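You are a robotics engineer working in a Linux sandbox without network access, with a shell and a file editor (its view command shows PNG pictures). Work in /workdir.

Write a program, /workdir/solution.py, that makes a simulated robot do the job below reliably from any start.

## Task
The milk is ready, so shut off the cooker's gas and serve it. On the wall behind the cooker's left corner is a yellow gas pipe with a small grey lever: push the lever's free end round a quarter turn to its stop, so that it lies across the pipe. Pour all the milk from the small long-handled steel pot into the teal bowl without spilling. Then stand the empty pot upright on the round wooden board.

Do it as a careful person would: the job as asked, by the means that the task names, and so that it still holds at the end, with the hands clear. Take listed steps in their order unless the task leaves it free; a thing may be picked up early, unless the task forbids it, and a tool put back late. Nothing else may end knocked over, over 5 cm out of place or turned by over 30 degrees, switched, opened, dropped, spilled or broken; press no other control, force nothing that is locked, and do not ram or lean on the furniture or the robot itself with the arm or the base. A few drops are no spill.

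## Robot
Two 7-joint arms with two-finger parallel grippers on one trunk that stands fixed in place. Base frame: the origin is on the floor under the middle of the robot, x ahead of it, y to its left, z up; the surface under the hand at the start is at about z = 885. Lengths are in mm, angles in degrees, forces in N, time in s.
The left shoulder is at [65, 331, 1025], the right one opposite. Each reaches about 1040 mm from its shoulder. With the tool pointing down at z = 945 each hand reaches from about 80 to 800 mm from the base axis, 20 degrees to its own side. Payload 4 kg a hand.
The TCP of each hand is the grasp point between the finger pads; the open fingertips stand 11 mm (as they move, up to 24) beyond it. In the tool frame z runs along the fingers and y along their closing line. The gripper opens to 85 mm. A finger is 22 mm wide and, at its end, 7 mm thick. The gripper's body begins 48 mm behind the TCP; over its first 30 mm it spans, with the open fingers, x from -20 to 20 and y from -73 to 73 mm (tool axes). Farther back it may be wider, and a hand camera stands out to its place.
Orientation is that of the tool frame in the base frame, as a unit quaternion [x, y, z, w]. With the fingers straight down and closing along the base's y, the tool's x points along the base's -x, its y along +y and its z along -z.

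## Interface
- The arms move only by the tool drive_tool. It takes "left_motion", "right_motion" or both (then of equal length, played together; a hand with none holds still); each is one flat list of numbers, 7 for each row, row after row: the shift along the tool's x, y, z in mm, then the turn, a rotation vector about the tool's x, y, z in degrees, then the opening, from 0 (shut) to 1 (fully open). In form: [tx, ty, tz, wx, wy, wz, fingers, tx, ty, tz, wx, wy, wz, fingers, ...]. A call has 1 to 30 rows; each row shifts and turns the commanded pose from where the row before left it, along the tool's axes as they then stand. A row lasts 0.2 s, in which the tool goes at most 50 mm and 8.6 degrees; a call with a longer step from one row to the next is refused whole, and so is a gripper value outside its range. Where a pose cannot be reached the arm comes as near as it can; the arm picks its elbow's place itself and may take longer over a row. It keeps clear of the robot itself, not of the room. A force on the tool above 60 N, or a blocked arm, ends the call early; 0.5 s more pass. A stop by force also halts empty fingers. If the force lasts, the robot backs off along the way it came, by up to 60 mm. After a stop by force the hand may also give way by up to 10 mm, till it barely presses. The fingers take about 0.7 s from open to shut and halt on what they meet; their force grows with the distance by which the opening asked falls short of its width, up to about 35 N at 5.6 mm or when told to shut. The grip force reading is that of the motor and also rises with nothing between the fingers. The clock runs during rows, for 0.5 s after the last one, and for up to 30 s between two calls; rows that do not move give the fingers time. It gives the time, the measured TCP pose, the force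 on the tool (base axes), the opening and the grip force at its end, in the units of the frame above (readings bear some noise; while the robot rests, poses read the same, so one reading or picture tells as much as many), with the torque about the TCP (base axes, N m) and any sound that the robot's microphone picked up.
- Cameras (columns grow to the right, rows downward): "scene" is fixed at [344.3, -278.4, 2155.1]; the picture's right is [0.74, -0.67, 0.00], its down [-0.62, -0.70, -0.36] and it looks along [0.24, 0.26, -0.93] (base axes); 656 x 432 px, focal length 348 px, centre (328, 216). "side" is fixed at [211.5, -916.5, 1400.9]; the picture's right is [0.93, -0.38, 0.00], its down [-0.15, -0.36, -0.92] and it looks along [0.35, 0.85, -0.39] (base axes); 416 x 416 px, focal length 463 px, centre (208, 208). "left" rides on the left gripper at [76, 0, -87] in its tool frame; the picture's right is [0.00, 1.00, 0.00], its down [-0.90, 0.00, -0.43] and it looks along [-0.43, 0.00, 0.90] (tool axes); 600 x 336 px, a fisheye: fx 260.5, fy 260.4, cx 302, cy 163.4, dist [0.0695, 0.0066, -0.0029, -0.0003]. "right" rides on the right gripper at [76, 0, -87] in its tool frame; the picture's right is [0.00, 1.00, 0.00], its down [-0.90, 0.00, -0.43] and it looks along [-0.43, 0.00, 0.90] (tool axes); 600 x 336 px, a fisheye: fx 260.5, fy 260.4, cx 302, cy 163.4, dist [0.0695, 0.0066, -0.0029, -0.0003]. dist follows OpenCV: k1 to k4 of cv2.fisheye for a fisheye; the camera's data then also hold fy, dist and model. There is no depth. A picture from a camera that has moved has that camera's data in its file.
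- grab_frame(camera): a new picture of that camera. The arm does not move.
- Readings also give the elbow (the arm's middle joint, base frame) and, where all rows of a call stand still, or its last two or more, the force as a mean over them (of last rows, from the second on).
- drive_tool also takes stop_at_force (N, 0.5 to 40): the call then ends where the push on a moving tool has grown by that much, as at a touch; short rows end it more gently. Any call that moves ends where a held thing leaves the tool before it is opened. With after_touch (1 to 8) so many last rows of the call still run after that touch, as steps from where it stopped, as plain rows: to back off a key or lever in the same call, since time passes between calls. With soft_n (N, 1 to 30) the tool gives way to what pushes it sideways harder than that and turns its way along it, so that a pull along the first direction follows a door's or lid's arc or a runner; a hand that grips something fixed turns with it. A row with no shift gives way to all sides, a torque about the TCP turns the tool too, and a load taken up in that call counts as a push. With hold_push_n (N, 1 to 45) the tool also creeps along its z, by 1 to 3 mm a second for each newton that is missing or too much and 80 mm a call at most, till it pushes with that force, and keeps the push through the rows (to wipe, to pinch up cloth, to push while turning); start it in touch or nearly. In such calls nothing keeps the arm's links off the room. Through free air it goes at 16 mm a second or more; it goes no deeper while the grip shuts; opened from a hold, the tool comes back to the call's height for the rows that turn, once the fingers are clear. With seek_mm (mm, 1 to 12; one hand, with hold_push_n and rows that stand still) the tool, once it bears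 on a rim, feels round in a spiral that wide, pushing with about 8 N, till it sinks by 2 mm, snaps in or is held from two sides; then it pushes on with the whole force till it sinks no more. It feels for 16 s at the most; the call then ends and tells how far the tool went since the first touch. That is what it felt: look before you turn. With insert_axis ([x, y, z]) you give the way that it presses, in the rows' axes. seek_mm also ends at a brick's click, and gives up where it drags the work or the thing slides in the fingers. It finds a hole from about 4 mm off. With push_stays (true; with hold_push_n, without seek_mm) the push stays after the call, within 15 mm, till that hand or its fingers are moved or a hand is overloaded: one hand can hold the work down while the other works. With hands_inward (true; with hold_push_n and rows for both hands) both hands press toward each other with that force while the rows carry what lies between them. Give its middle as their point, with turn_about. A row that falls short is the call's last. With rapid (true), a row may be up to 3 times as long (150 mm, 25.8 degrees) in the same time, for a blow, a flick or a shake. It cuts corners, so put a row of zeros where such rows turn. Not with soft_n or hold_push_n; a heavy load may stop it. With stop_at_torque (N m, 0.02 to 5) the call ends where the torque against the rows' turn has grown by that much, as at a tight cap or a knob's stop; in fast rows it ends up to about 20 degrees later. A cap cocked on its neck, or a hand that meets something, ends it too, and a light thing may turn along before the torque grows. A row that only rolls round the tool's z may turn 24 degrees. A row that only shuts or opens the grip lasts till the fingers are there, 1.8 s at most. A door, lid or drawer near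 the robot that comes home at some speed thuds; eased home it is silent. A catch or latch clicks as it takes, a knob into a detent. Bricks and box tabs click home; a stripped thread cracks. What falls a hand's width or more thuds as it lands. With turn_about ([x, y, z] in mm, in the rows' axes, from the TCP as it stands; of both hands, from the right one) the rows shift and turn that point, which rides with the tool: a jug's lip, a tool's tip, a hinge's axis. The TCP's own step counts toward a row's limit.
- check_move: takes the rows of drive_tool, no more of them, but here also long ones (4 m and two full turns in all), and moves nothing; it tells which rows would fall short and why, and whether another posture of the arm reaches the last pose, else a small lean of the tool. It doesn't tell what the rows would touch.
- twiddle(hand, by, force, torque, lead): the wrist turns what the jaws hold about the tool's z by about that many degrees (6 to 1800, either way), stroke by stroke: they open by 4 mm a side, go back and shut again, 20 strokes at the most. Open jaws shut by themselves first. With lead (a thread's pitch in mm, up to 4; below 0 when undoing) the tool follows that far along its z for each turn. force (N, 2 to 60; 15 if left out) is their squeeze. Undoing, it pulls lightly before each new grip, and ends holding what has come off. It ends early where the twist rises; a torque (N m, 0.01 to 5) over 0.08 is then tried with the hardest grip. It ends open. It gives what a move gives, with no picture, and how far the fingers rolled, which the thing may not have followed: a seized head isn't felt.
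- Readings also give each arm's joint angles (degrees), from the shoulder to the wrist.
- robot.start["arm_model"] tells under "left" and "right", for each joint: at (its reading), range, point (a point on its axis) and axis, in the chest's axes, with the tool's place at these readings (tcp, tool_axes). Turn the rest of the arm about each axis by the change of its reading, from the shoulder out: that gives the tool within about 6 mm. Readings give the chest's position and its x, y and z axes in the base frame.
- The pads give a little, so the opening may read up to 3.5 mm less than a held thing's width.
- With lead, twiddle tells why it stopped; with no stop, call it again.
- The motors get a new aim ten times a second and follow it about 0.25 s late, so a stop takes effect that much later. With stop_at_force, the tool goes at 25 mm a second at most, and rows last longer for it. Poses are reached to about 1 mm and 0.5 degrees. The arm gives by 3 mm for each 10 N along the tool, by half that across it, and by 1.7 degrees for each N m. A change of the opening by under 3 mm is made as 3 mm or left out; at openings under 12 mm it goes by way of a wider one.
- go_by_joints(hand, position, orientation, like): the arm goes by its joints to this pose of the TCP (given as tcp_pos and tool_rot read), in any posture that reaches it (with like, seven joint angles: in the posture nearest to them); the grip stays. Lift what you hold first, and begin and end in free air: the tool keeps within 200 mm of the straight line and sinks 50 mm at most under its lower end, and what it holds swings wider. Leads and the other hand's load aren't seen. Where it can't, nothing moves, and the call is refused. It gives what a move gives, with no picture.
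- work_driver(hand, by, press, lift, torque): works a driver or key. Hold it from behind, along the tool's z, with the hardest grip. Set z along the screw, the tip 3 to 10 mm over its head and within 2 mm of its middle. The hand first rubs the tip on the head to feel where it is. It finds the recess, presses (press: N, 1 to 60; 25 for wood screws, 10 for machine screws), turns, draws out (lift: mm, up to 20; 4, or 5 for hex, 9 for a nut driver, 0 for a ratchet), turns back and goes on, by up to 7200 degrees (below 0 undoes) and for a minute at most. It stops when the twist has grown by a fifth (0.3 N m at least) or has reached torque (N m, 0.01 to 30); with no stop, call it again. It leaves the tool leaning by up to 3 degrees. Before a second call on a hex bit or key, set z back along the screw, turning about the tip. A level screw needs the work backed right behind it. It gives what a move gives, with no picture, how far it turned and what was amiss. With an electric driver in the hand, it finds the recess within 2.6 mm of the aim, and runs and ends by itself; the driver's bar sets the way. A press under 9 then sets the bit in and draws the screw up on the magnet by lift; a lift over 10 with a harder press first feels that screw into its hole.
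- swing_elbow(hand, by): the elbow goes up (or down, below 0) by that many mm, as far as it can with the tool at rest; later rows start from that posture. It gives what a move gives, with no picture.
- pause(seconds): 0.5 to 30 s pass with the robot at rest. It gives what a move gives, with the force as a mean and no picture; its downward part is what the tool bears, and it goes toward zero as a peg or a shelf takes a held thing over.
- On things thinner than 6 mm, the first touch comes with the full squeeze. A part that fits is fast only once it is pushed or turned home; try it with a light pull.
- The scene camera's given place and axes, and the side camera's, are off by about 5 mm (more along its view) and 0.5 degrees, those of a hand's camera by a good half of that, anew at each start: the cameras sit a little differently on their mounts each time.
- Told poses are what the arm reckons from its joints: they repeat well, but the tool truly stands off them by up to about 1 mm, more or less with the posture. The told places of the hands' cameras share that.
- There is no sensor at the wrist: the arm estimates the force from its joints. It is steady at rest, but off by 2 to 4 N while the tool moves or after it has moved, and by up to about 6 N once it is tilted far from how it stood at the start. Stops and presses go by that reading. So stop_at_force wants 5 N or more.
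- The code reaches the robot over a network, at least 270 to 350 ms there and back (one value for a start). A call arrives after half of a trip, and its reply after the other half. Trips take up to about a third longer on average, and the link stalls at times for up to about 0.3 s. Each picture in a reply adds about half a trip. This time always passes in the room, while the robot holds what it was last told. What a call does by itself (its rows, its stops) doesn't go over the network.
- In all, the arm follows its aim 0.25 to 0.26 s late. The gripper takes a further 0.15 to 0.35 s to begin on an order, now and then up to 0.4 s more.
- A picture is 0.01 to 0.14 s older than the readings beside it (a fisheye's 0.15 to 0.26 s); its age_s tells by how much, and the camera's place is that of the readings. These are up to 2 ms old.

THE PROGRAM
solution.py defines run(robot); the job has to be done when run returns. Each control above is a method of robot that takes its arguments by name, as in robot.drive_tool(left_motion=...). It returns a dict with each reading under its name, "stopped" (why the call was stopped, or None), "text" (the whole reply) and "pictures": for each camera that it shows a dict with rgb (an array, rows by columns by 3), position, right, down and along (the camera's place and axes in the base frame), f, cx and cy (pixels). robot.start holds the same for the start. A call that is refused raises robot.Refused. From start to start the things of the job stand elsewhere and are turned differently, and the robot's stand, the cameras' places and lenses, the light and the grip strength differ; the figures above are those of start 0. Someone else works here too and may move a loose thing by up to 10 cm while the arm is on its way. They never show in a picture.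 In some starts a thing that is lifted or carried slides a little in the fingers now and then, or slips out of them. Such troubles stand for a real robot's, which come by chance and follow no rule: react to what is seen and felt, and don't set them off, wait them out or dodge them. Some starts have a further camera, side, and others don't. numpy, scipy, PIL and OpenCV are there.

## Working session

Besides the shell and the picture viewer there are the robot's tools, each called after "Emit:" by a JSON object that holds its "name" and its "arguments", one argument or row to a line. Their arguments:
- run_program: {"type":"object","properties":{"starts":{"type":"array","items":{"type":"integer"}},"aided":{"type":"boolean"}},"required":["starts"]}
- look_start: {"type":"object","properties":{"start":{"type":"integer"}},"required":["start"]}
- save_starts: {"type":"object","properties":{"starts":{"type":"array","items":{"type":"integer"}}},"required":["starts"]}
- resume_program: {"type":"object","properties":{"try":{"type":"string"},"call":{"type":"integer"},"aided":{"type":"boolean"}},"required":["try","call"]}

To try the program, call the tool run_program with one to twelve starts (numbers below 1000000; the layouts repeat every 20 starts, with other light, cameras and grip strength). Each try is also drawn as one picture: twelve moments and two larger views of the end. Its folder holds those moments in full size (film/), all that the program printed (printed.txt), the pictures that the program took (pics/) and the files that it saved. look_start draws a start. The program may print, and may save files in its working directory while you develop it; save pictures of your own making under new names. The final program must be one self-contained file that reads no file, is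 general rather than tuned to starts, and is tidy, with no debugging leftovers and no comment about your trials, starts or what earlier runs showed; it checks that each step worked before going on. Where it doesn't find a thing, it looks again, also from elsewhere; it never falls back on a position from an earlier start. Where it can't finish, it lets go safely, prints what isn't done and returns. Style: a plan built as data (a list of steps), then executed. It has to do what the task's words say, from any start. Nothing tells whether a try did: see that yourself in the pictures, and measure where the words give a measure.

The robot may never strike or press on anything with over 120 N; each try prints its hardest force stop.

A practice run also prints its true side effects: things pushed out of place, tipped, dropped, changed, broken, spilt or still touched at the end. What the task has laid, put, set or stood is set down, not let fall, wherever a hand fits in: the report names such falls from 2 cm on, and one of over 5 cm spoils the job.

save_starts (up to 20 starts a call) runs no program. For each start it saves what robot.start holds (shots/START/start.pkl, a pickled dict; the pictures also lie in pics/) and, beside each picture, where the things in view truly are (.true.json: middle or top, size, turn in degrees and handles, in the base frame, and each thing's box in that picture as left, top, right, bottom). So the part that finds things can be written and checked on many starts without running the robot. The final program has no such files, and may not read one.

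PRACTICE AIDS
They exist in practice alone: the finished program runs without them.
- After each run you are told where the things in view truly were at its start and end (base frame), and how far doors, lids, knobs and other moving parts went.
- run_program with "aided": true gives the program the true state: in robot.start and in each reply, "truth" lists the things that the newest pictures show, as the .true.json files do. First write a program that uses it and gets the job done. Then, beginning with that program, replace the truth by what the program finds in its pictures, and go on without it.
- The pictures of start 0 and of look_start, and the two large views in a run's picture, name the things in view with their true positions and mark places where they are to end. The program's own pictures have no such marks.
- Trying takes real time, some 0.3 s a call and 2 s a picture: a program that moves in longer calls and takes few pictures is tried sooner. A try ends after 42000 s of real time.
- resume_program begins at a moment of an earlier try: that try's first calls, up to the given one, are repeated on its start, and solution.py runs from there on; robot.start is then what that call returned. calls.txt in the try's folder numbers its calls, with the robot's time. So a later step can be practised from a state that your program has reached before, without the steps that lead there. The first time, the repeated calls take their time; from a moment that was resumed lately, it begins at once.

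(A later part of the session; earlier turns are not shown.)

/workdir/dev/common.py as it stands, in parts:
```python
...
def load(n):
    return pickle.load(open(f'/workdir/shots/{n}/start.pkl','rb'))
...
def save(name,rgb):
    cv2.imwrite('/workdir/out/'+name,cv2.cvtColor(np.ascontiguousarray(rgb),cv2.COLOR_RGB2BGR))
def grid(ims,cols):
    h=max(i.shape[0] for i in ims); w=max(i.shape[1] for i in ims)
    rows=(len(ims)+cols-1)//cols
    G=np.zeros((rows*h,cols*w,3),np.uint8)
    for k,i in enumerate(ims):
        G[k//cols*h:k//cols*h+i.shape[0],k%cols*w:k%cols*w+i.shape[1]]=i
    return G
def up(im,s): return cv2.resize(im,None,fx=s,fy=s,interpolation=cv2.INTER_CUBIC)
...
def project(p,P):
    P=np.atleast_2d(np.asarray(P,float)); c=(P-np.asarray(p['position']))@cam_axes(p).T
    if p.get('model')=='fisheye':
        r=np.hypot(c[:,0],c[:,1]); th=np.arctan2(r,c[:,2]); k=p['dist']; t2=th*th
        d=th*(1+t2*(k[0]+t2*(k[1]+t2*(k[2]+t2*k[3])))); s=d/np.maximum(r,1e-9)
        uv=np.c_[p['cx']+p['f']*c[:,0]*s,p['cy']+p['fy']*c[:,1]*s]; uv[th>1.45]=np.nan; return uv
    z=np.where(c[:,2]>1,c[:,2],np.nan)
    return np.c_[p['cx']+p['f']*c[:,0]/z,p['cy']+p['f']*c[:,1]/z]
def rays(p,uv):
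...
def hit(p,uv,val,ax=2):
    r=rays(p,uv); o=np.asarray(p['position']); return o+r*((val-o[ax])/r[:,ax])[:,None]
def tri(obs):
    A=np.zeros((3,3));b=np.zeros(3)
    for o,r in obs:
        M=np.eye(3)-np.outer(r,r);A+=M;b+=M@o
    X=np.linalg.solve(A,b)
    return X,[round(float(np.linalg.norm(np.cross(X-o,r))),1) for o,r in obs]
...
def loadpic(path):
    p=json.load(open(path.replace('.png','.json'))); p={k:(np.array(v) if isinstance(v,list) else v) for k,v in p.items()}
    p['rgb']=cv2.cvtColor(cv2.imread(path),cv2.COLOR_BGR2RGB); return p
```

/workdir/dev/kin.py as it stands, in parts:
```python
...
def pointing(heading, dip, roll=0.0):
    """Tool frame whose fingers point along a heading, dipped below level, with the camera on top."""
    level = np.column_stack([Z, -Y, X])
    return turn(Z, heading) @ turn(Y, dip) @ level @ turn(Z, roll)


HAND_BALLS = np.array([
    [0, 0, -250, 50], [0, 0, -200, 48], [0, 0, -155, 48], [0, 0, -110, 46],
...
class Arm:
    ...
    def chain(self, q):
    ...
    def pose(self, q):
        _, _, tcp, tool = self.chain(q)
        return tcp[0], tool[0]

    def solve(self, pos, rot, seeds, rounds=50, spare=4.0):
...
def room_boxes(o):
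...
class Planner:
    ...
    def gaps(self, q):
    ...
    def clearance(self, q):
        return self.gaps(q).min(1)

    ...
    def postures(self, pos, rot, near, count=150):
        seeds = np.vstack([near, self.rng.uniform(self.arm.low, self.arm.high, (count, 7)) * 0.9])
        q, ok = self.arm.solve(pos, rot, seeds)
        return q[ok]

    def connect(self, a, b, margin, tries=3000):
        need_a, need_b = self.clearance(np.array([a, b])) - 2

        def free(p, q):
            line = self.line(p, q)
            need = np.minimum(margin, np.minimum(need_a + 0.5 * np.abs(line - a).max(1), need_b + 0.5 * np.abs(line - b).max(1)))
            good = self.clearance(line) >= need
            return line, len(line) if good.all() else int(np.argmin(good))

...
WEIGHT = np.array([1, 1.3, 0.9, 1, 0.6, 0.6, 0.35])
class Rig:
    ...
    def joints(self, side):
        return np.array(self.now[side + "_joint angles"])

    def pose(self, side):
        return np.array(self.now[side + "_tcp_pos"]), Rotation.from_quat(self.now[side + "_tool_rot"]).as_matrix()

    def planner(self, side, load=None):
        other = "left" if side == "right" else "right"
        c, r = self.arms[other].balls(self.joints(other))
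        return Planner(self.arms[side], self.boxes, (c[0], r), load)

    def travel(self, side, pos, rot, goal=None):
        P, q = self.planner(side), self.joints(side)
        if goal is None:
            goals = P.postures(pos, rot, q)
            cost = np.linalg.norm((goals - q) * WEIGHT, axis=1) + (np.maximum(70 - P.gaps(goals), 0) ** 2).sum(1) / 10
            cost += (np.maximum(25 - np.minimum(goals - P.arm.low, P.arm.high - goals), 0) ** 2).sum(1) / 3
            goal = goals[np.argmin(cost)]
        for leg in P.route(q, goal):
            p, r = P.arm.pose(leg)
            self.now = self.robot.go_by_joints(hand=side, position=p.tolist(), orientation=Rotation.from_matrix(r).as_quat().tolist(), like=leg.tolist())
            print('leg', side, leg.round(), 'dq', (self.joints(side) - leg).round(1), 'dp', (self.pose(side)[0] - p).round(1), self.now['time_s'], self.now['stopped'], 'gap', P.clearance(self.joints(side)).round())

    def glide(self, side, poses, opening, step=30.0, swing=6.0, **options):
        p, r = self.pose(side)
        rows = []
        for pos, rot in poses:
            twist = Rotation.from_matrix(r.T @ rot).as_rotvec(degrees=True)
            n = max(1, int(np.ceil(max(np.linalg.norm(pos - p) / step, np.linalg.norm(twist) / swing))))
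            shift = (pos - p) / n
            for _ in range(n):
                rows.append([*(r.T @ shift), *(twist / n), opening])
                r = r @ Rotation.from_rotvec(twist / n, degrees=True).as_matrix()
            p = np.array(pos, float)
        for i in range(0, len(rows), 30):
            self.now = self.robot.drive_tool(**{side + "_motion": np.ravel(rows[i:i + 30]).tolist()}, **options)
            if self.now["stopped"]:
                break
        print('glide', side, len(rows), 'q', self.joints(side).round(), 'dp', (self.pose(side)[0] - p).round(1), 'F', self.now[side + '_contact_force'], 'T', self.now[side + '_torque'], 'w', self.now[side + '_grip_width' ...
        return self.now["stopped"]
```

View /workdir/runs/002_start0/film.png

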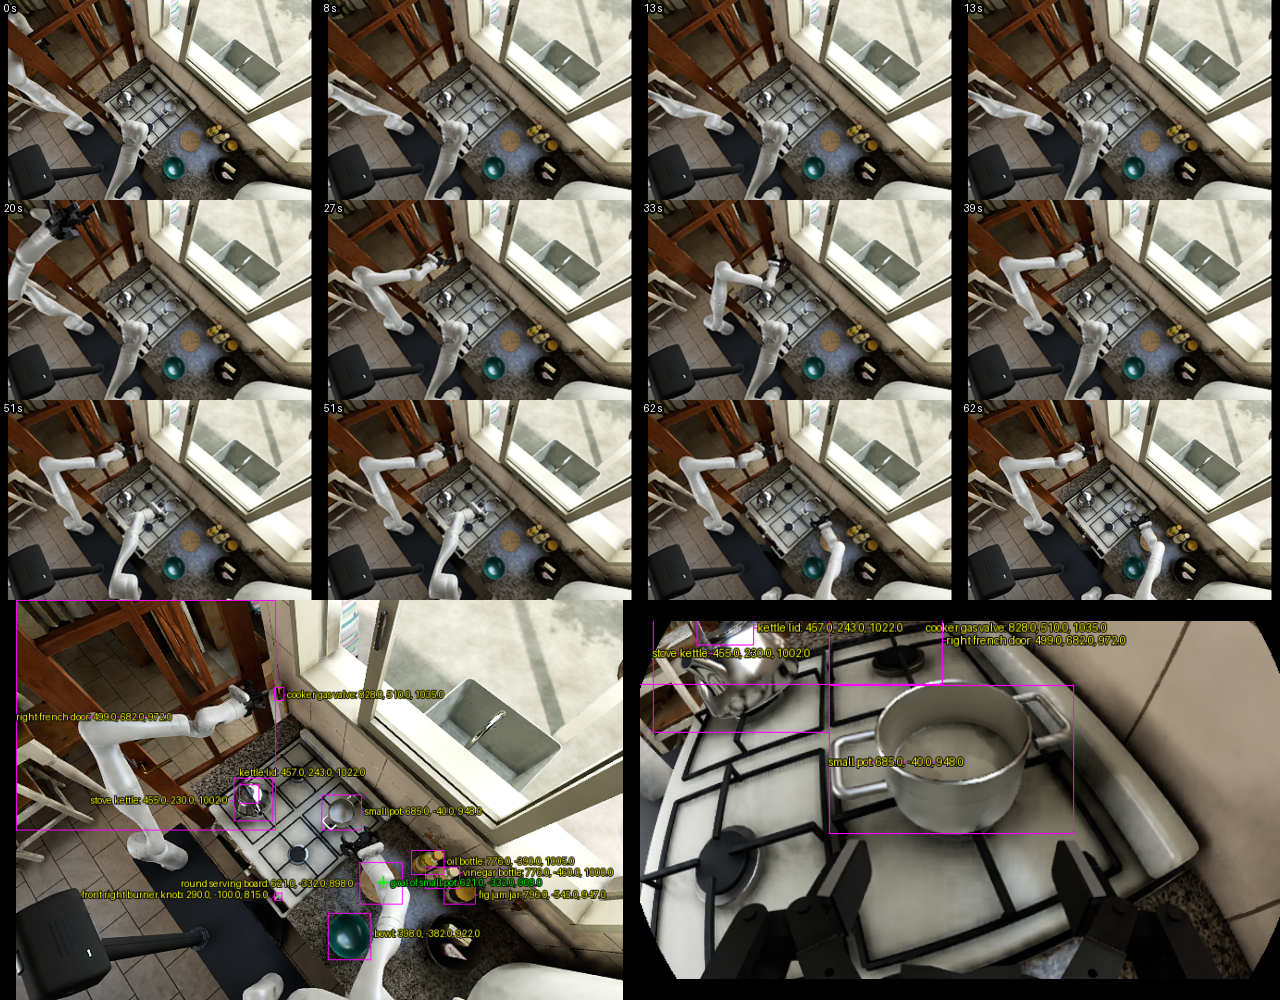

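```bash
cd /workdir/dev; cat > t_ik.py <<'E'
from common import *
from kin import *
np.set_printoptions(precision=0,suppress=True,linewidth=150)
s=load(0); L,R=Arm(s,'left'),Arm(s,'right')
def sim(A,qa,qb):
    pa,ra=A.pose(qa);pb,rb=A.pose(qb); tw=Rotation.from_matrix(ra.T@rb).as_rotvec()
    q=np.array(qa,float)
    for t in np.linspace(0,1,40)[1:]:
        q=A.solve(pa+t*(pb-pa),ra@Rotation.from_rotvec(tw*t).as_matrix(),q)[0][0]
    print('pred',q,A.chain(q)[0][0,3],'real',np.array(qb),A.chain(np.array(qb))[0][0,3])
Q=[[135.3,-20.7,150,120,1,-29,10.4],[137.7,-40.9,148.6,112.7,4.3,-47.6,18.2],[165,-45,148,102,-48,-69,43],[127,-37,123,89,-107,-24,130],[124,-40,122,101,-44,-23,72]]
for a,b in zip(Q,Q[1:]): sim(L,a,b)
Q=[[34.5,20,-10,88,34,50.5,-59],[26,33,-14,70,21,62,-44],[64,28,20,117,103,34,-141]]
for a,b in zip(Q,Q[1:]): sim(R,a,b)
d='/workdir/runs/002_start0/pics/'
save('a.png',grid([up(loadpic(d+'016_left.png')['rgb'],1.4),up(loadpic(d+'025_right.png')['rgb'],1.4)],2))
E
python3 t_ik.py
```

```text
pred [140. -40. 152. 113.   6. -48.  15.] [ 277.  489. 1349.] real [138. -41. 149. 113.   4. -48.  18.] [ 274.  501. 1345.]
pred [169. -43. 155. 102. -49. -65.  40.] [ 345.  365. 1333.] real [165 -45 148 102 -48 -69  43] [ 350.  390. 1325.]
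pred [ 130.  -34.  130.   89. -115.  -20.  135.] [ 223.  497. 1375.] real [ 127  -37  123   89 -107  -24  130] [ 222.  520. 1364.]
pred [123. -42. 119. 101. -47. -25.  76.] [ 221.  554. 1342.] real [124 -40 122 101 -44 -23  72] [ 222.  542. 1351.]
pred [ 26.  33. -14.  70.  21.  62. -44.] [ 268. -236. 1378.] real [ 26  33 -14  70  21  62 -44] [ 267. -235. 1378.]
pred [  63.   28.   19.  117.  103.   34. -141.] [ 154. -155. 1395.] real [  64   28   20  117  103   34 -141] [ 153. -153. 1395.]
```

View /workdir/out/a.png

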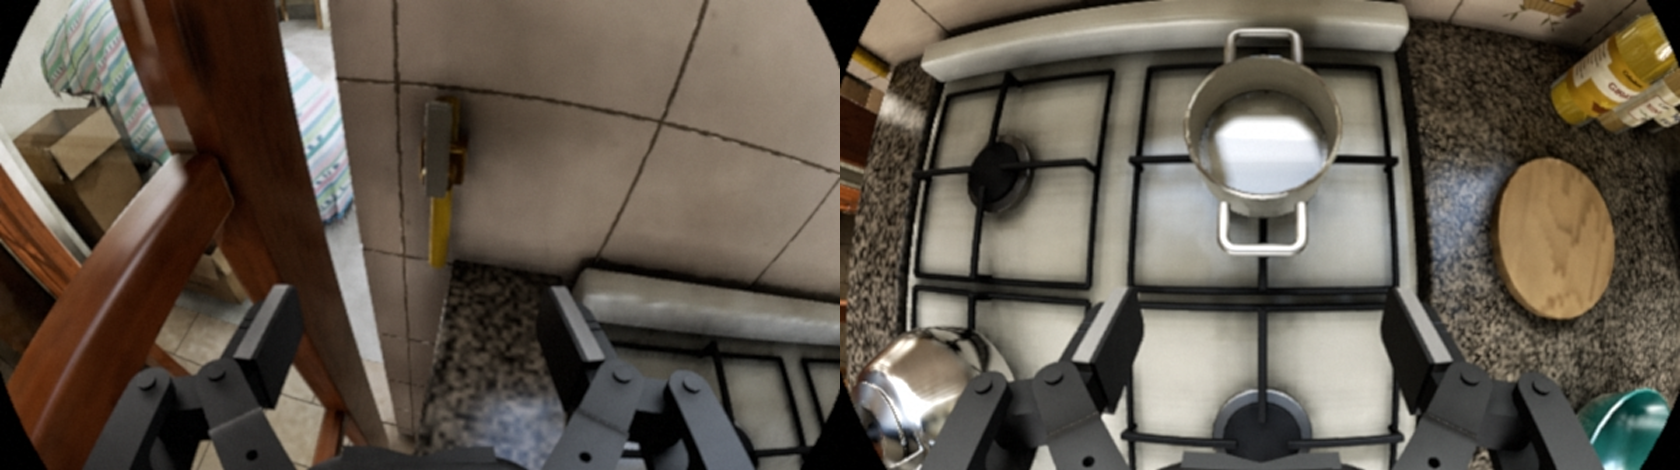

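```bash
cd /workdir/dev; python3 - <<'E'
s=open('kin.py').read()
s=s.replace('''    def connect(self''','''    def follow(self, q, poses):
        """Joint angles that drive_tool's least-motion steering gives along the poses, for each posture in q."""
        q, track = np.atleast_2d(q), []
        reached = np.ones(len(q), bool)
        for pos, rot in subdivide(self.arm.pose(q[0]), poses, 20.0, 4.0):
            q, ok = self.arm.solve(pos, rot, q, rounds=6)
            reached &= ok
            track.append(q)
        return np.stack(track, 1), reached

    def strain(self, track):
        q = track.reshape(-1, 7)
        spare = np.minimum(q - self.arm.low, self.arm.high - q)
        cost = (np.maximum(80 - self.gaps(q), 0) ** 2).sum(1) / 10 + (np.maximum(SPARE - spare, 0) ** 2).sum(1) / 4
        cost = cost.reshape(track.shape[:2])
        return cost.max(1) + cost.mean(1) + 0.3 * np.abs(np.diff(track, axis=1, prepend=track[:, :1])).max(2).sum(1)

    def best_posture(self, poses, near):
        q = self.postures(*poses[0], near)
        if len(q):
            track, reached = self.follow(q, poses)
            q, track = q[reached], track[reached]
        if not len(q):
            return None, np.inf
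        cost = self.strain(track) + 0.5 * np.linalg.norm((q - near) * WEIGHT, axis=1)
        return q[np.argmin(cost)], cost.min()

    def connect(self''')
s=s.replace('''HAND_BALLS =''','''def subdivide(start, poses, step, swing):
    (p, r), out = start, []
    for pos, rot in poses:
        twist = Rotation.from_matrix(r.T @ rot).as_rotvec(degrees=True)
        n = max(1, int(np.ceil(max(np.linalg.norm(pos - p) / step, np.linalg.norm(twist) / swing))))
        out += [(p + (pos - p) * t, r @ Rotation.from_rotvec(twist * t, degrees=True).as_matrix()) for t in np.arange(1, n + 1) / n]
        p, r = np.asarray(pos, float), rot
    return out


SPARE = np.array([42, 35, 42, 20, 42, 25, 42])
HAND_BALLS =''',1)
a=s.index("    def travel("); b=s.index("        for leg in P.route")
s=s[:a]+'''    def travel(self, side, poses, load=None):
        P, q = self.planner(side, load), self.joints(side)
        goal, cost = P.best_posture(poses, q)
        tr = P.follow(goal, poses)[0][0]
        print('travel', cost, goal.round(), tr[-1].round(), P.clearance(tr).min())
'''+s[b:]
s=s.replace("self.now['stopped'], list(self.now['pictures']))","self.now['stopped'], [l for l in self.now['text'].split('\\n') if ':' not in l])")
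s=s.replace("self.now['stopped'], 'gap', P.clearance(self.joints(side)).round())","self.now['stopped'], 'gap', P.clearance(self.joints(side)).round(), [l for l in self.now['text'].split('\\n') if ':' not in l])")
open('kin.py','w').write(s)
E
cat > e1.py <<'E'

def run(robot):
    np.set_printoptions(suppress=True, linewidth=170)
    T = {t['name']: t for t in robot.start['truth']}
    v = np.array(T['cooker gas valve']['pivot']); o = v - (846, 510, 1020)
    rig = Rig(robot, room_boxes(o))
    views = [(v + (-130, -20, 0), pointing(15, 15)), (v + (-85, 0, -10), pointing(15, 5)), (v + (-60, -70, 0), pointing(42, 15)), (v + (-70, -10, 50), pointing(20, 35))]
    rig.travel('left', views)
    for w in views:
        rig.glide('left', [w], 1.0); robot.grab_frame(camera='left')
    rig.glide('left', [(v + (-120, -20, 60), pointing(15, 15))], 0.0)
    robot.grab_frame(camera='left'); robot.grab_frame(camera='side')
    pot = np.array(T['small pot']['centre'])
    views = [(pot + (-75, 0, 75), pointing(0, 70)), (pot + (-125, 0, 35), pointing(10, 25)), (pot + (-110, -80, 80), pointing(30, 30)), (pot + (-50, -100, 30), pointing(70, 20))]
    rig.travel('right', views)
    for w in views:
        rig.glide('right', [w], 1.0); robot.grab_frame(camera='right')
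E
cat kin.py e1.py > ../solution.py
```

```text
(no output)
```

Emit:
{"name": "run_program", "arguments": {
  "starts": [7],
  "aided": true
}}

```text
start 7: the program ran to its end; ended at 53 s after 26 calls; force stops 0; side effects: french right was changed; picture: runs/003_start7/film.png
truly, at the start (base frame, mm): cooker gas valve middle [778.0, 510.0, 1035.0], turned to 90.0 degrees (shut 0.0, open 90.0); small pot middle [635.0, -40.0, 948.0], turned 0.0 degrees; bowl middle [341.0, -376.0, 922.0], turned 81.0 degrees; round serving board middle [608.0, -387.0, 898.0], turned 89.0 degrees; kettle lid middle [407.0, 243.0, 1022.0], turned 80.0 degrees; stove kettle middle [405.0, 230.0, 1002.0], turned 80.0 degrees; ignition button middle [246.0, -30.0, 815.0], slid to -0.0 (shut 0.0, open 4.0); front right burner knob middle [240.0, -100.0, 815.0], turned to 0.0 degrees (shut 0.0, open 160.0); front left burner knob middle [240.0, 230.0, 815.0], turned to 0.0 degrees (shut 0.0, open 160.0); oven knob middle [240.0, 315.0, 815.0], turned to 0.0 degrees (shut 0.0, open 210.0); right french door middle [444.0, 605.0, 972.0], turned to 96.0 degrees (shut 0.0, open 100.0); back left burner knob middle [240.0, 160.0, 815.0], turned to 0.0 degrees (shut 0.0, open 160.0); back right burner knob middle [240.0, 65.0, 815.0], turned to 0.0 degrees (shut 0.0, open 160.0)
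truly, at the end (base frame, mm): cooker gas valve middle [778.0, 510.0, 1035.0], turned to 90.0 degrees (shut 0.0, open 90.0); small pot middle [635.0, -40.0, 948.0], turned 0.0 degrees; bowl middle [341.0, -376.0, 922.0], turned 81.0 degrees; round serving board middle [608.0, -387.0, 898.0], turned 89.0 degrees; oil bottle middle [741.0, -390.0, 1005.0], turned -90.0 degrees; right french door middle [446.0, 656.0, 972.0], turned to 87.4 degrees (shut 0.0, open 100.0); vinegar bottle middle [741.0, -460.0, 1000.0], turned -80.0 degrees; front right burner knob middle [240.0, -100.0, 815.0], turned to 0.0 degrees (shut 0.0, open 160.0); ignition button middle [246.0, -30.0, 815.0], slid to -0.0 (shut 0.0, open 4.0); kettle lid middle [407.0, 243.0, 1022.0], turned 80.0 degrees; stove kettle middle [405.0, 230.0, 1002.0], turned 80.0 degrees; back right burner knob middle [240.0, 65.0, 815.0], turned to 0.0 degrees (shut 0.0, open 160.0); fig jam jar middle [761.0, -545.0, 947.0], turned -90.0 degrees
truly, parts that move: cooker gas valve turns from 0 (shut) to 90 (open) degrees: 90 at the start, 90 to 90 on the way, 90 at the end; ignition button slides from 0 (shut) to 4 (open) mm: -0 at the start, -0 to -0 on the way, -0 at the end; front right burner knob turns from 0 (shut) to 160 (open) degrees: 0 at the start, 0 to 0 on the way, 0 at the end; front left burner knob turns from 0 (shut) to 160 (open) degrees: 0 at the start, 0 to 0 on the way, 0 at the end; oven knob turns from 0 (shut) to 210 (open) degrees: 0 at the start, 0 to 0 on the way, 0 at the end; right french door turns from 0 (shut) to 100 (open) degrees: 96 at the start, 87.4 to 96 on the way, 87.4 at the end; back left burner knob turns from 0 (shut) to 160 (open) degrees: 0 at the start, 0 to 0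 on the way, 0 at the end; back right burner knob turns from 0 (shut) to 160 (open) degrees: 0 at the start, 0 to 0 on the way, 0 at the end
-53.   3.] [ -16.   24.   -7.   98. -110.  -11.  107.] -78.36362041115547
leg left [118. -17.  80.  77.  19. 106. 146.] dq [ 0.3 -1.  -1.5  0.2  1.1  0.2 -1.3] dp [-0.2 -0.   0.1] 2.8 None gap [41.] []
leg left [ -4.  20.   8. 114.  12. -25.  26.] dq [ 1.3  0.2  1.8  0.1  0.9 -0.4 -1.3] dp [ 0.5  0.3 -1. ] 10.4 None gap [68.] []
leg left [-23.  30.  -7. 126.   7. -52.   3.] dq [ 0.8 -0.2  1.1 -0.   0.3  0.4 -1. ] dp [-0.3 -0.1 -0.1] 13.0 None gap [46.] []
leg left [-18.  30.  -5. 128.  -2. -53.   3.] dq [-0.2  0.1 -0.4 -0.  -0.2 -0.2  0.2] dp [ 0.1 -0.1 -0.1] 14.5 None gap [28.] []
glide left 1 q [-18.  30.  -5. 128.  -2. -53.   3.] dp [ 0.2 -0.4  0.2] F [1.1, 0.7, 2.5] T [-0.35, 0.13, 0.1] w 85.3 0.1 15.6 None []
glide left 2 q [-19.  42.  -4. 122.   1. -69.   3.] dp [0.  0.2 0.3] F [-0.9, 0.5, 2.9] T [-0.35, 0.12, 0.1] w 85.3 0.1 17.4 None []
glide left 5 q [  7.  40.  -6. 102. -68. -59.  38.] dp [ 0.   0.1 -0.3] F [0.3, -0.5, 2.2] T [-0.16, 0.03, 0.19] w 85.3 0.1 20.8 None []
glide left 5 q [ -15.   24.   -6.   98. -110.  -10.  107.] dp [-0.2  0.7 -0.5] F [-0.4, -0.4, 2.8] T [-0.15, 0.12, 0.13] w 85.3 0.0 24.9 None []
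glide left 4 q [-56.  45. -76. 102. -68. -49.  91.] dp [40.2  6.9 -9.8] F [2.1, 0.6, 1.5] T [-0.36, 0.18, 0.18] w 45.2 0.0 29.4 stopped in row 3 (left hand): the arm was blocked; the commanded pose is now the measured one ['the left upper arm leant on something, up to 20 N']
travel 5350.87808944035 [  12.   32.  -42.   79. -141.  -66.  120.] [-42.  52. -50. 107. 117. -36. -45.] -15.813259121101297
leg right [ 26.  23. -21.  70. -68.  22. 131.] dq [ 1.6 -0.3  3.  -0.3 -1.2  1.4 -0. ] dp [ 0.7 -0.4  0.1] 35.9 None gap [97.] []
leg right [  15.   30.  -38.   77. -126.  -48.  122.] dq [-0.4  0.  -0.6  0.2  0.7 -0.1 -0.4] dp [-0.1 -0.1  0.1] 40.6 None gap [107.] []
leg right [  12.   32.  -42.   79. -141.  -66.  120.] dq [-0.9  0.3 -1.6  0.3  1.2 -0.1 -1. ] dp [-0.   0.3  0.3] 42.5 None gap [27.] []
glide right 1 q [  11.   33.  -44.   79. -140.  -67.  120.] dp [ 0.  -0.8 -0.8] F [1.3, 1.1, 0.2] T [-0.03, 0.22, -0.07] w 85.3 0.0 43.6 None []
glide right 8 q [ 32.  29. -29. 132. -58. -62.  29.] dp [-0.5 -0.5  0.6] F [0.2, 3.4, 1.9] T [-0.35, 0.18, -0.45] w 85.3 0.0 46.9 None []
glide right 4 q [-27.  16. -53. 135.  -4. -24.  18.] dp [0.9 0.5 0.3] F [-0.2, 3.1, 0.3] T [-0.2, 0.11, -0.33] w 85.3 0.0 49.4 None []
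glide right 7 q [-53.  80. -88. 107.  36.  22.  48.] dp [ 0.3  0.  -0.3] F [1.5, 0.2, 0.9] T [-0.09, 0.25, 0.41] w 85.3 0.0 52.1 None []
```

```bash
cd /workdir/dev; ls ../runs/003_start7/pics/*.png; python3 -c "
from common import *
fs=sorted(glob.glob('/workdir/runs/003_start7/pics/0*_left.png'))[1:]
fr=sorted(glob.glob('/workdir/runs/003_start7/pics/0*_right.png'))[1:]
ims=[]
v=np.array([796,510,1020.])
for f in fs[:4]:
    p=loadpic(f); c=project(p,v+(-20,0,10))[0].astype(int); x0=max(c[0]-70,0); y0=max(c[1]-100,0)
    im=up(np.clip(p['rgb'][y0:y0+200,x0:x0+140]*1.5,0,255).astype(np.uint8),3)
    for P in [v,v+(-24,0,45),v+(-24,0,0)]:
        u=(project(p,P)[0]-(x0,y0))*3+1; cv2.circle(im,tuple(u.round().astype(int)),2,(255,0,0),-1)
    print(f,x0,y0); ims.append(im)
save('a.png',grid(ims,4))
save('b.png',grid([up(loadpic(f)['rgb'][:260,150:450],2.5) for f in fr],2))
"

```

```text
../runs/003_start7/pics/000_left.png
../runs/003_start7/pics/000_right.png
../runs/003_start7/pics/000_scene.png
../runs/003_start7/pics/000_side.png
../runs/003_start7/pics/008_left.png
../runs/003_start7/pics/010_left.png
../runs/003_start7/pics/013_left.png
../runs/003_start7/pics/015_left.png
../runs/003_start7/pics/018_left.png
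../runs/003_start7/pics/019_side.png
../runs/003_start7/pics/026_right.png
../runs/003_start7/pics/028_right.png
../runs/003_start7/pics/031_right.png
../runs/003_start7/pics/033_right.png
/workdir/runs/003_start7/pics/008_left.png 245 0
/workdir/runs/003_start7/pics/010_left.png 262 33
/workdir/runs/003_start7/pics/013_left.png 193 22
/workdir/runs/003_start7/pics/015_left.png 245 74
```

View /workdir/out/a.png

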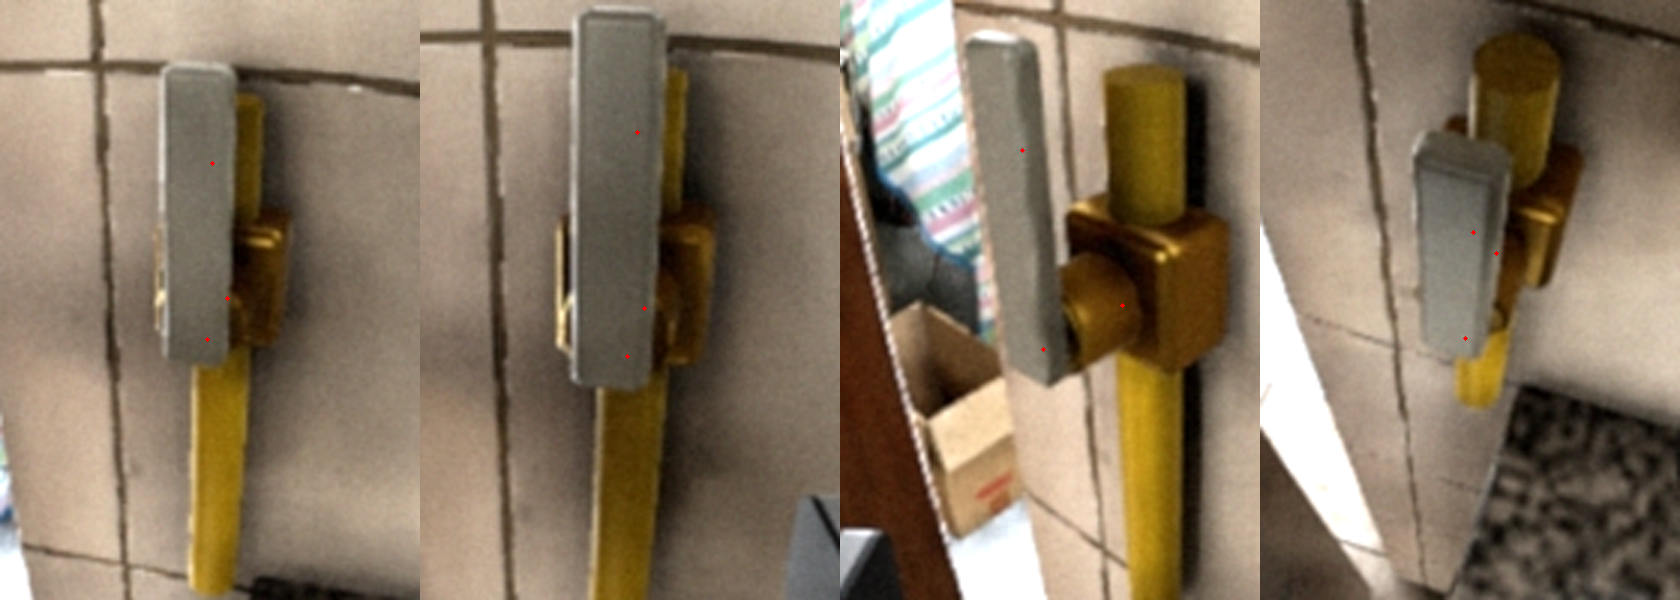

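View /workdir/out/b.png

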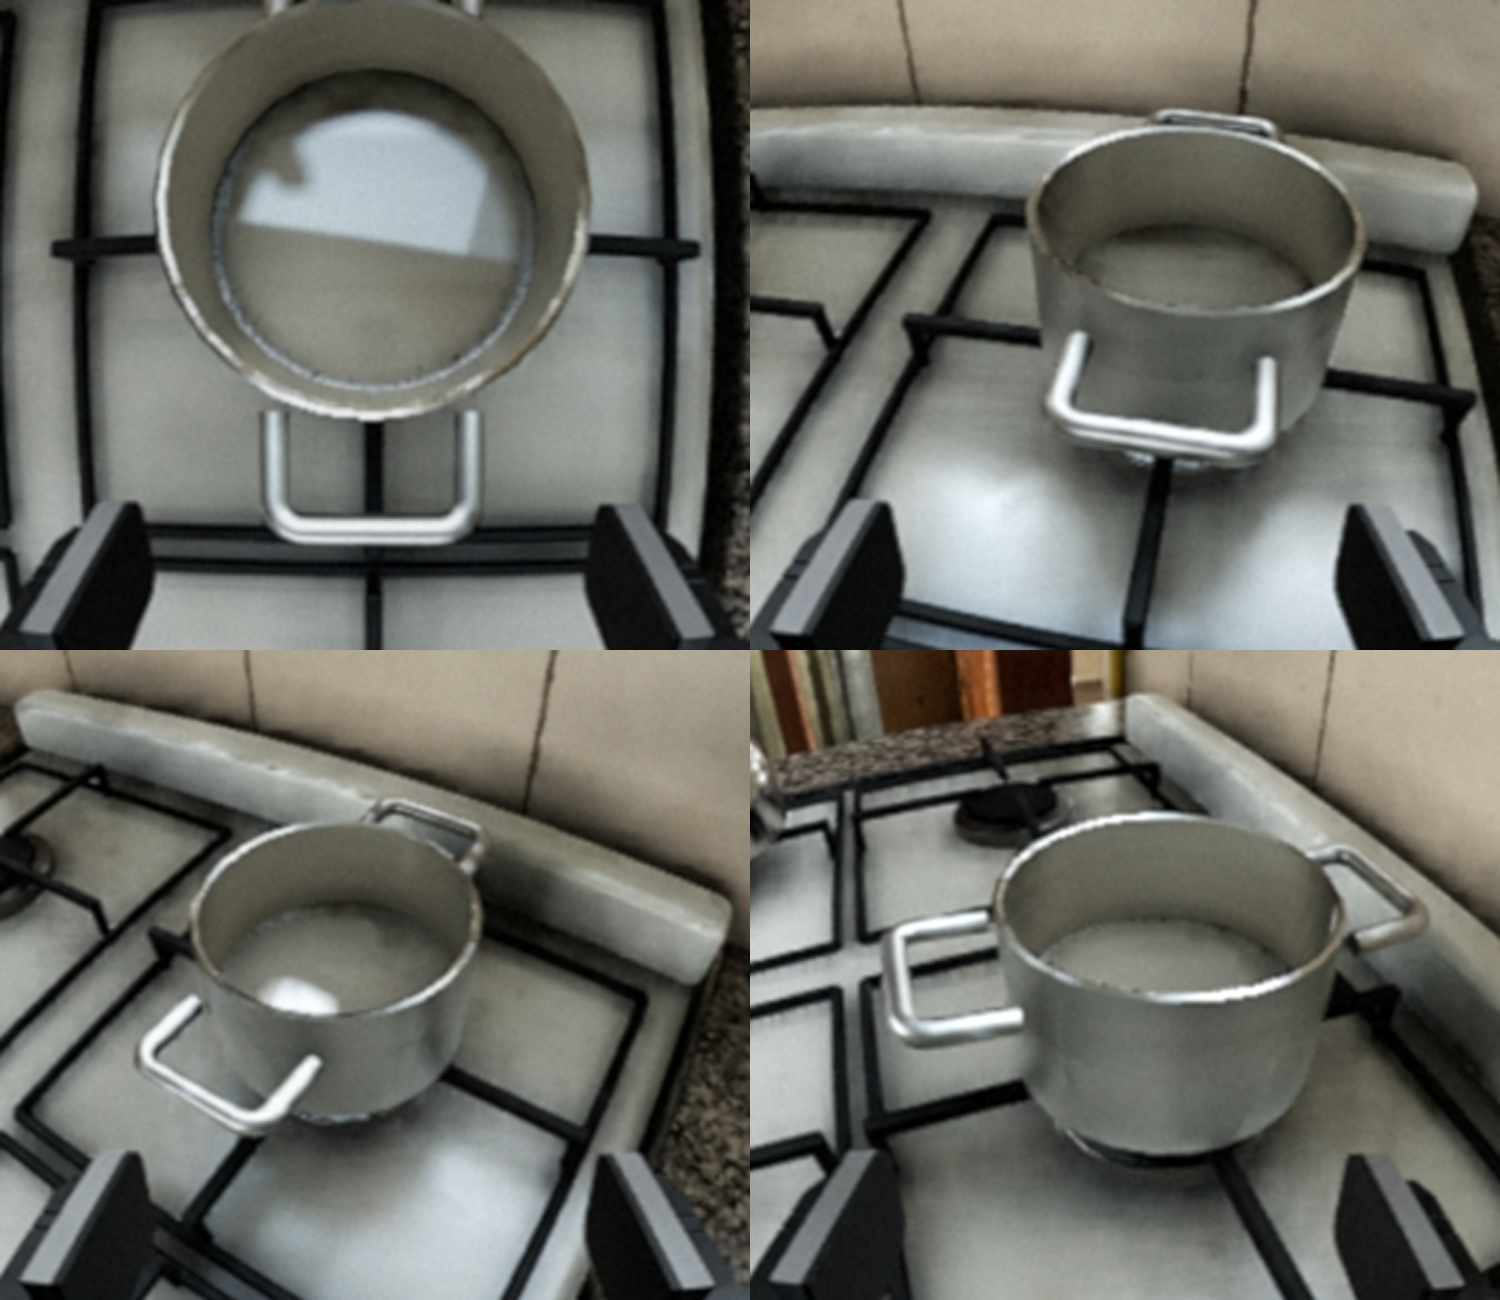

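```bash
cd /workdir/dev; python3 -c "
from common import *
np.set_printoptions(precision=1,suppress=True)
d='/workdir/runs/003_start7/pics/'
L=[loadpic(d+f'{k:03d}_left.png') for k in (8,10,13,15)]; O=[(245,0),(262,33),(193,22),(245,74)]
v=np.array([796,510,1020.])
def TL(name,*pts):
    obs=[]
    for u,w in pts:
        k=u//420; p=L[k]; obs.append((p['position'],rays(p,[(u-420*k-1)/3+O[k][0],(w-1)/3+O[k][1]])[0]))
    X,e=tri(obs); print(name,X-v,e)
TL('TL',(163,72),(574,15),(968,42),(1415,165))
TL('TR',(232,72),(660,15),(1008,45),(1495,178))
TL('TRback',(1035,42),(1510,145))
TL('BL',(168,362),(572,383),(1008,365),(1422,352))
TL('BR',(226,365),(648,388),(1045,385),(1478,360))
TL('pipe top',(1145,72),(1517,62))
TL('pipe bot',(210,592),(1476,402))
TL('body TRfront',(275,236),(695,230),(1160,250),(1556,216))
R=[loadpic(d+f'{k:03d}_right.png') for k in (26,28,31,33)]
c=np.array([635,-40,915.])
def px(u,w):
    k=u//750+2*(w//650); return R[k],[(u%750-.75)/2.5+150,(w%650-.75)/2.5]
def TR(name,*pts):
    obs=[(px(*q)[0]['position'],rays(*px(*q))[0]) for q in pts]
    X,e=tri(obs); print(name,X-c,e)
TR('leg L root',(273,410),(1078,336),(195,1000),(988,920))
TR('leg R root',(472,410),(1267,361),(313,1060),(1022,1020))
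TR('corner L',(281,522),(1060,412),(147,1055),(897,940))
TR('corner R',(464,522),(1260,440),(258,1120),(908,1030))
print('rim',hit(R[0],[px(*q)[1] for q in [(155,215),(592,215),(374,420)]],980)-c)
print('leg outer',hit(R[0],[px(*q)[1] for q in [(262,470),(284,470),(482,470),(374,545),(374,518)]],970)-c)
for z in (920,930,940): print('inner',z,hit(R[0],[px(*q)[1] for q in [(212,230),(537,230),(374,68),(374,392)]],z)-c)
for z in (920,930,940): print('inner far',z,hit(R[1],[px(1200,226)[1]],z)-c,hit(R[3],[px(1160,920)[1]],z)-c)
"

```

```text
TL [-26.9  10.1  64.8] [0.4, 1.1, 0.8, 0.9]
TR [-27.   -3.7  65.8] [0.7, 0.2, 0.5, 0.4]
TRback [-20.3  -3.3  65.3] [1.0, 1.0]
BL [-27.6   9.4  -6.3] [0.2, 1.1, 0.6, 0.5]
BR [-26.9  -4.8  -5. ] [0.8, 0.3, 1.0, 1.1]
pipe top [12.5  3.2 51.2] [0.2, 0.2]
pipe bot [   8.3    2.1 -128. ] [0.5, 0.5]
body TRfront [  1.8 -11.1  18.7] [0.6, 1.3, 1.1, 0.8]
leg L root [-50.4  27.2  52.1] [1.7, 1.1, 0.6, 2.3]
leg R root [-50.5 -23.1  52.1] [1.8, 1.2, 1.3, 2.7]
corner L [-78.7  24.8  54.3] [1.4, 1.2, 1.1, 3.3]
corner R [-79.1 -21.9  55.8] [2.1, 0.7, 0.8, 3.0]
rim [[ -0.9  52.6  65. ]
 [ -1.4 -50.7  65. ]
 [-49.8   0.8  65. ]]
leg outer [[-63.6  29.2  55. ]
 [-63.6  23.6  55. ]
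 [-63.7 -26.1  55. ]
 [-83.1   1.   55. ]
 [-75.9   1.   55. ]]
inner 920 [[  5.6  54.4   5. ]
 [  5.2 -51.6   5. ]
 [ 59.8   1.4   5. ]
 [-47.8   1.5   5. ]]
inner 930 [[  3.8  51.8  15. ]
 [  3.4 -49.2  15. ]
 [ 55.4   1.2  15. ]
 [-47.    1.4  15. ]]
inner 940 [[  2.   49.1  25. ]
 [  1.7 -46.8  25. ]
 [ 51.    1.1  25. ]
 [-46.3   1.3  25. ]]
inner far 920 [[78.7  4.2  5. ]] [[26.2 72.4  5. ]]
inner far 930 [[64.   3.5 15. ]] [[20.2 58.2 15. ]]
inner far 940 [[49.2  2.7 25. ]] [[14.2 44.  25. ]]
```

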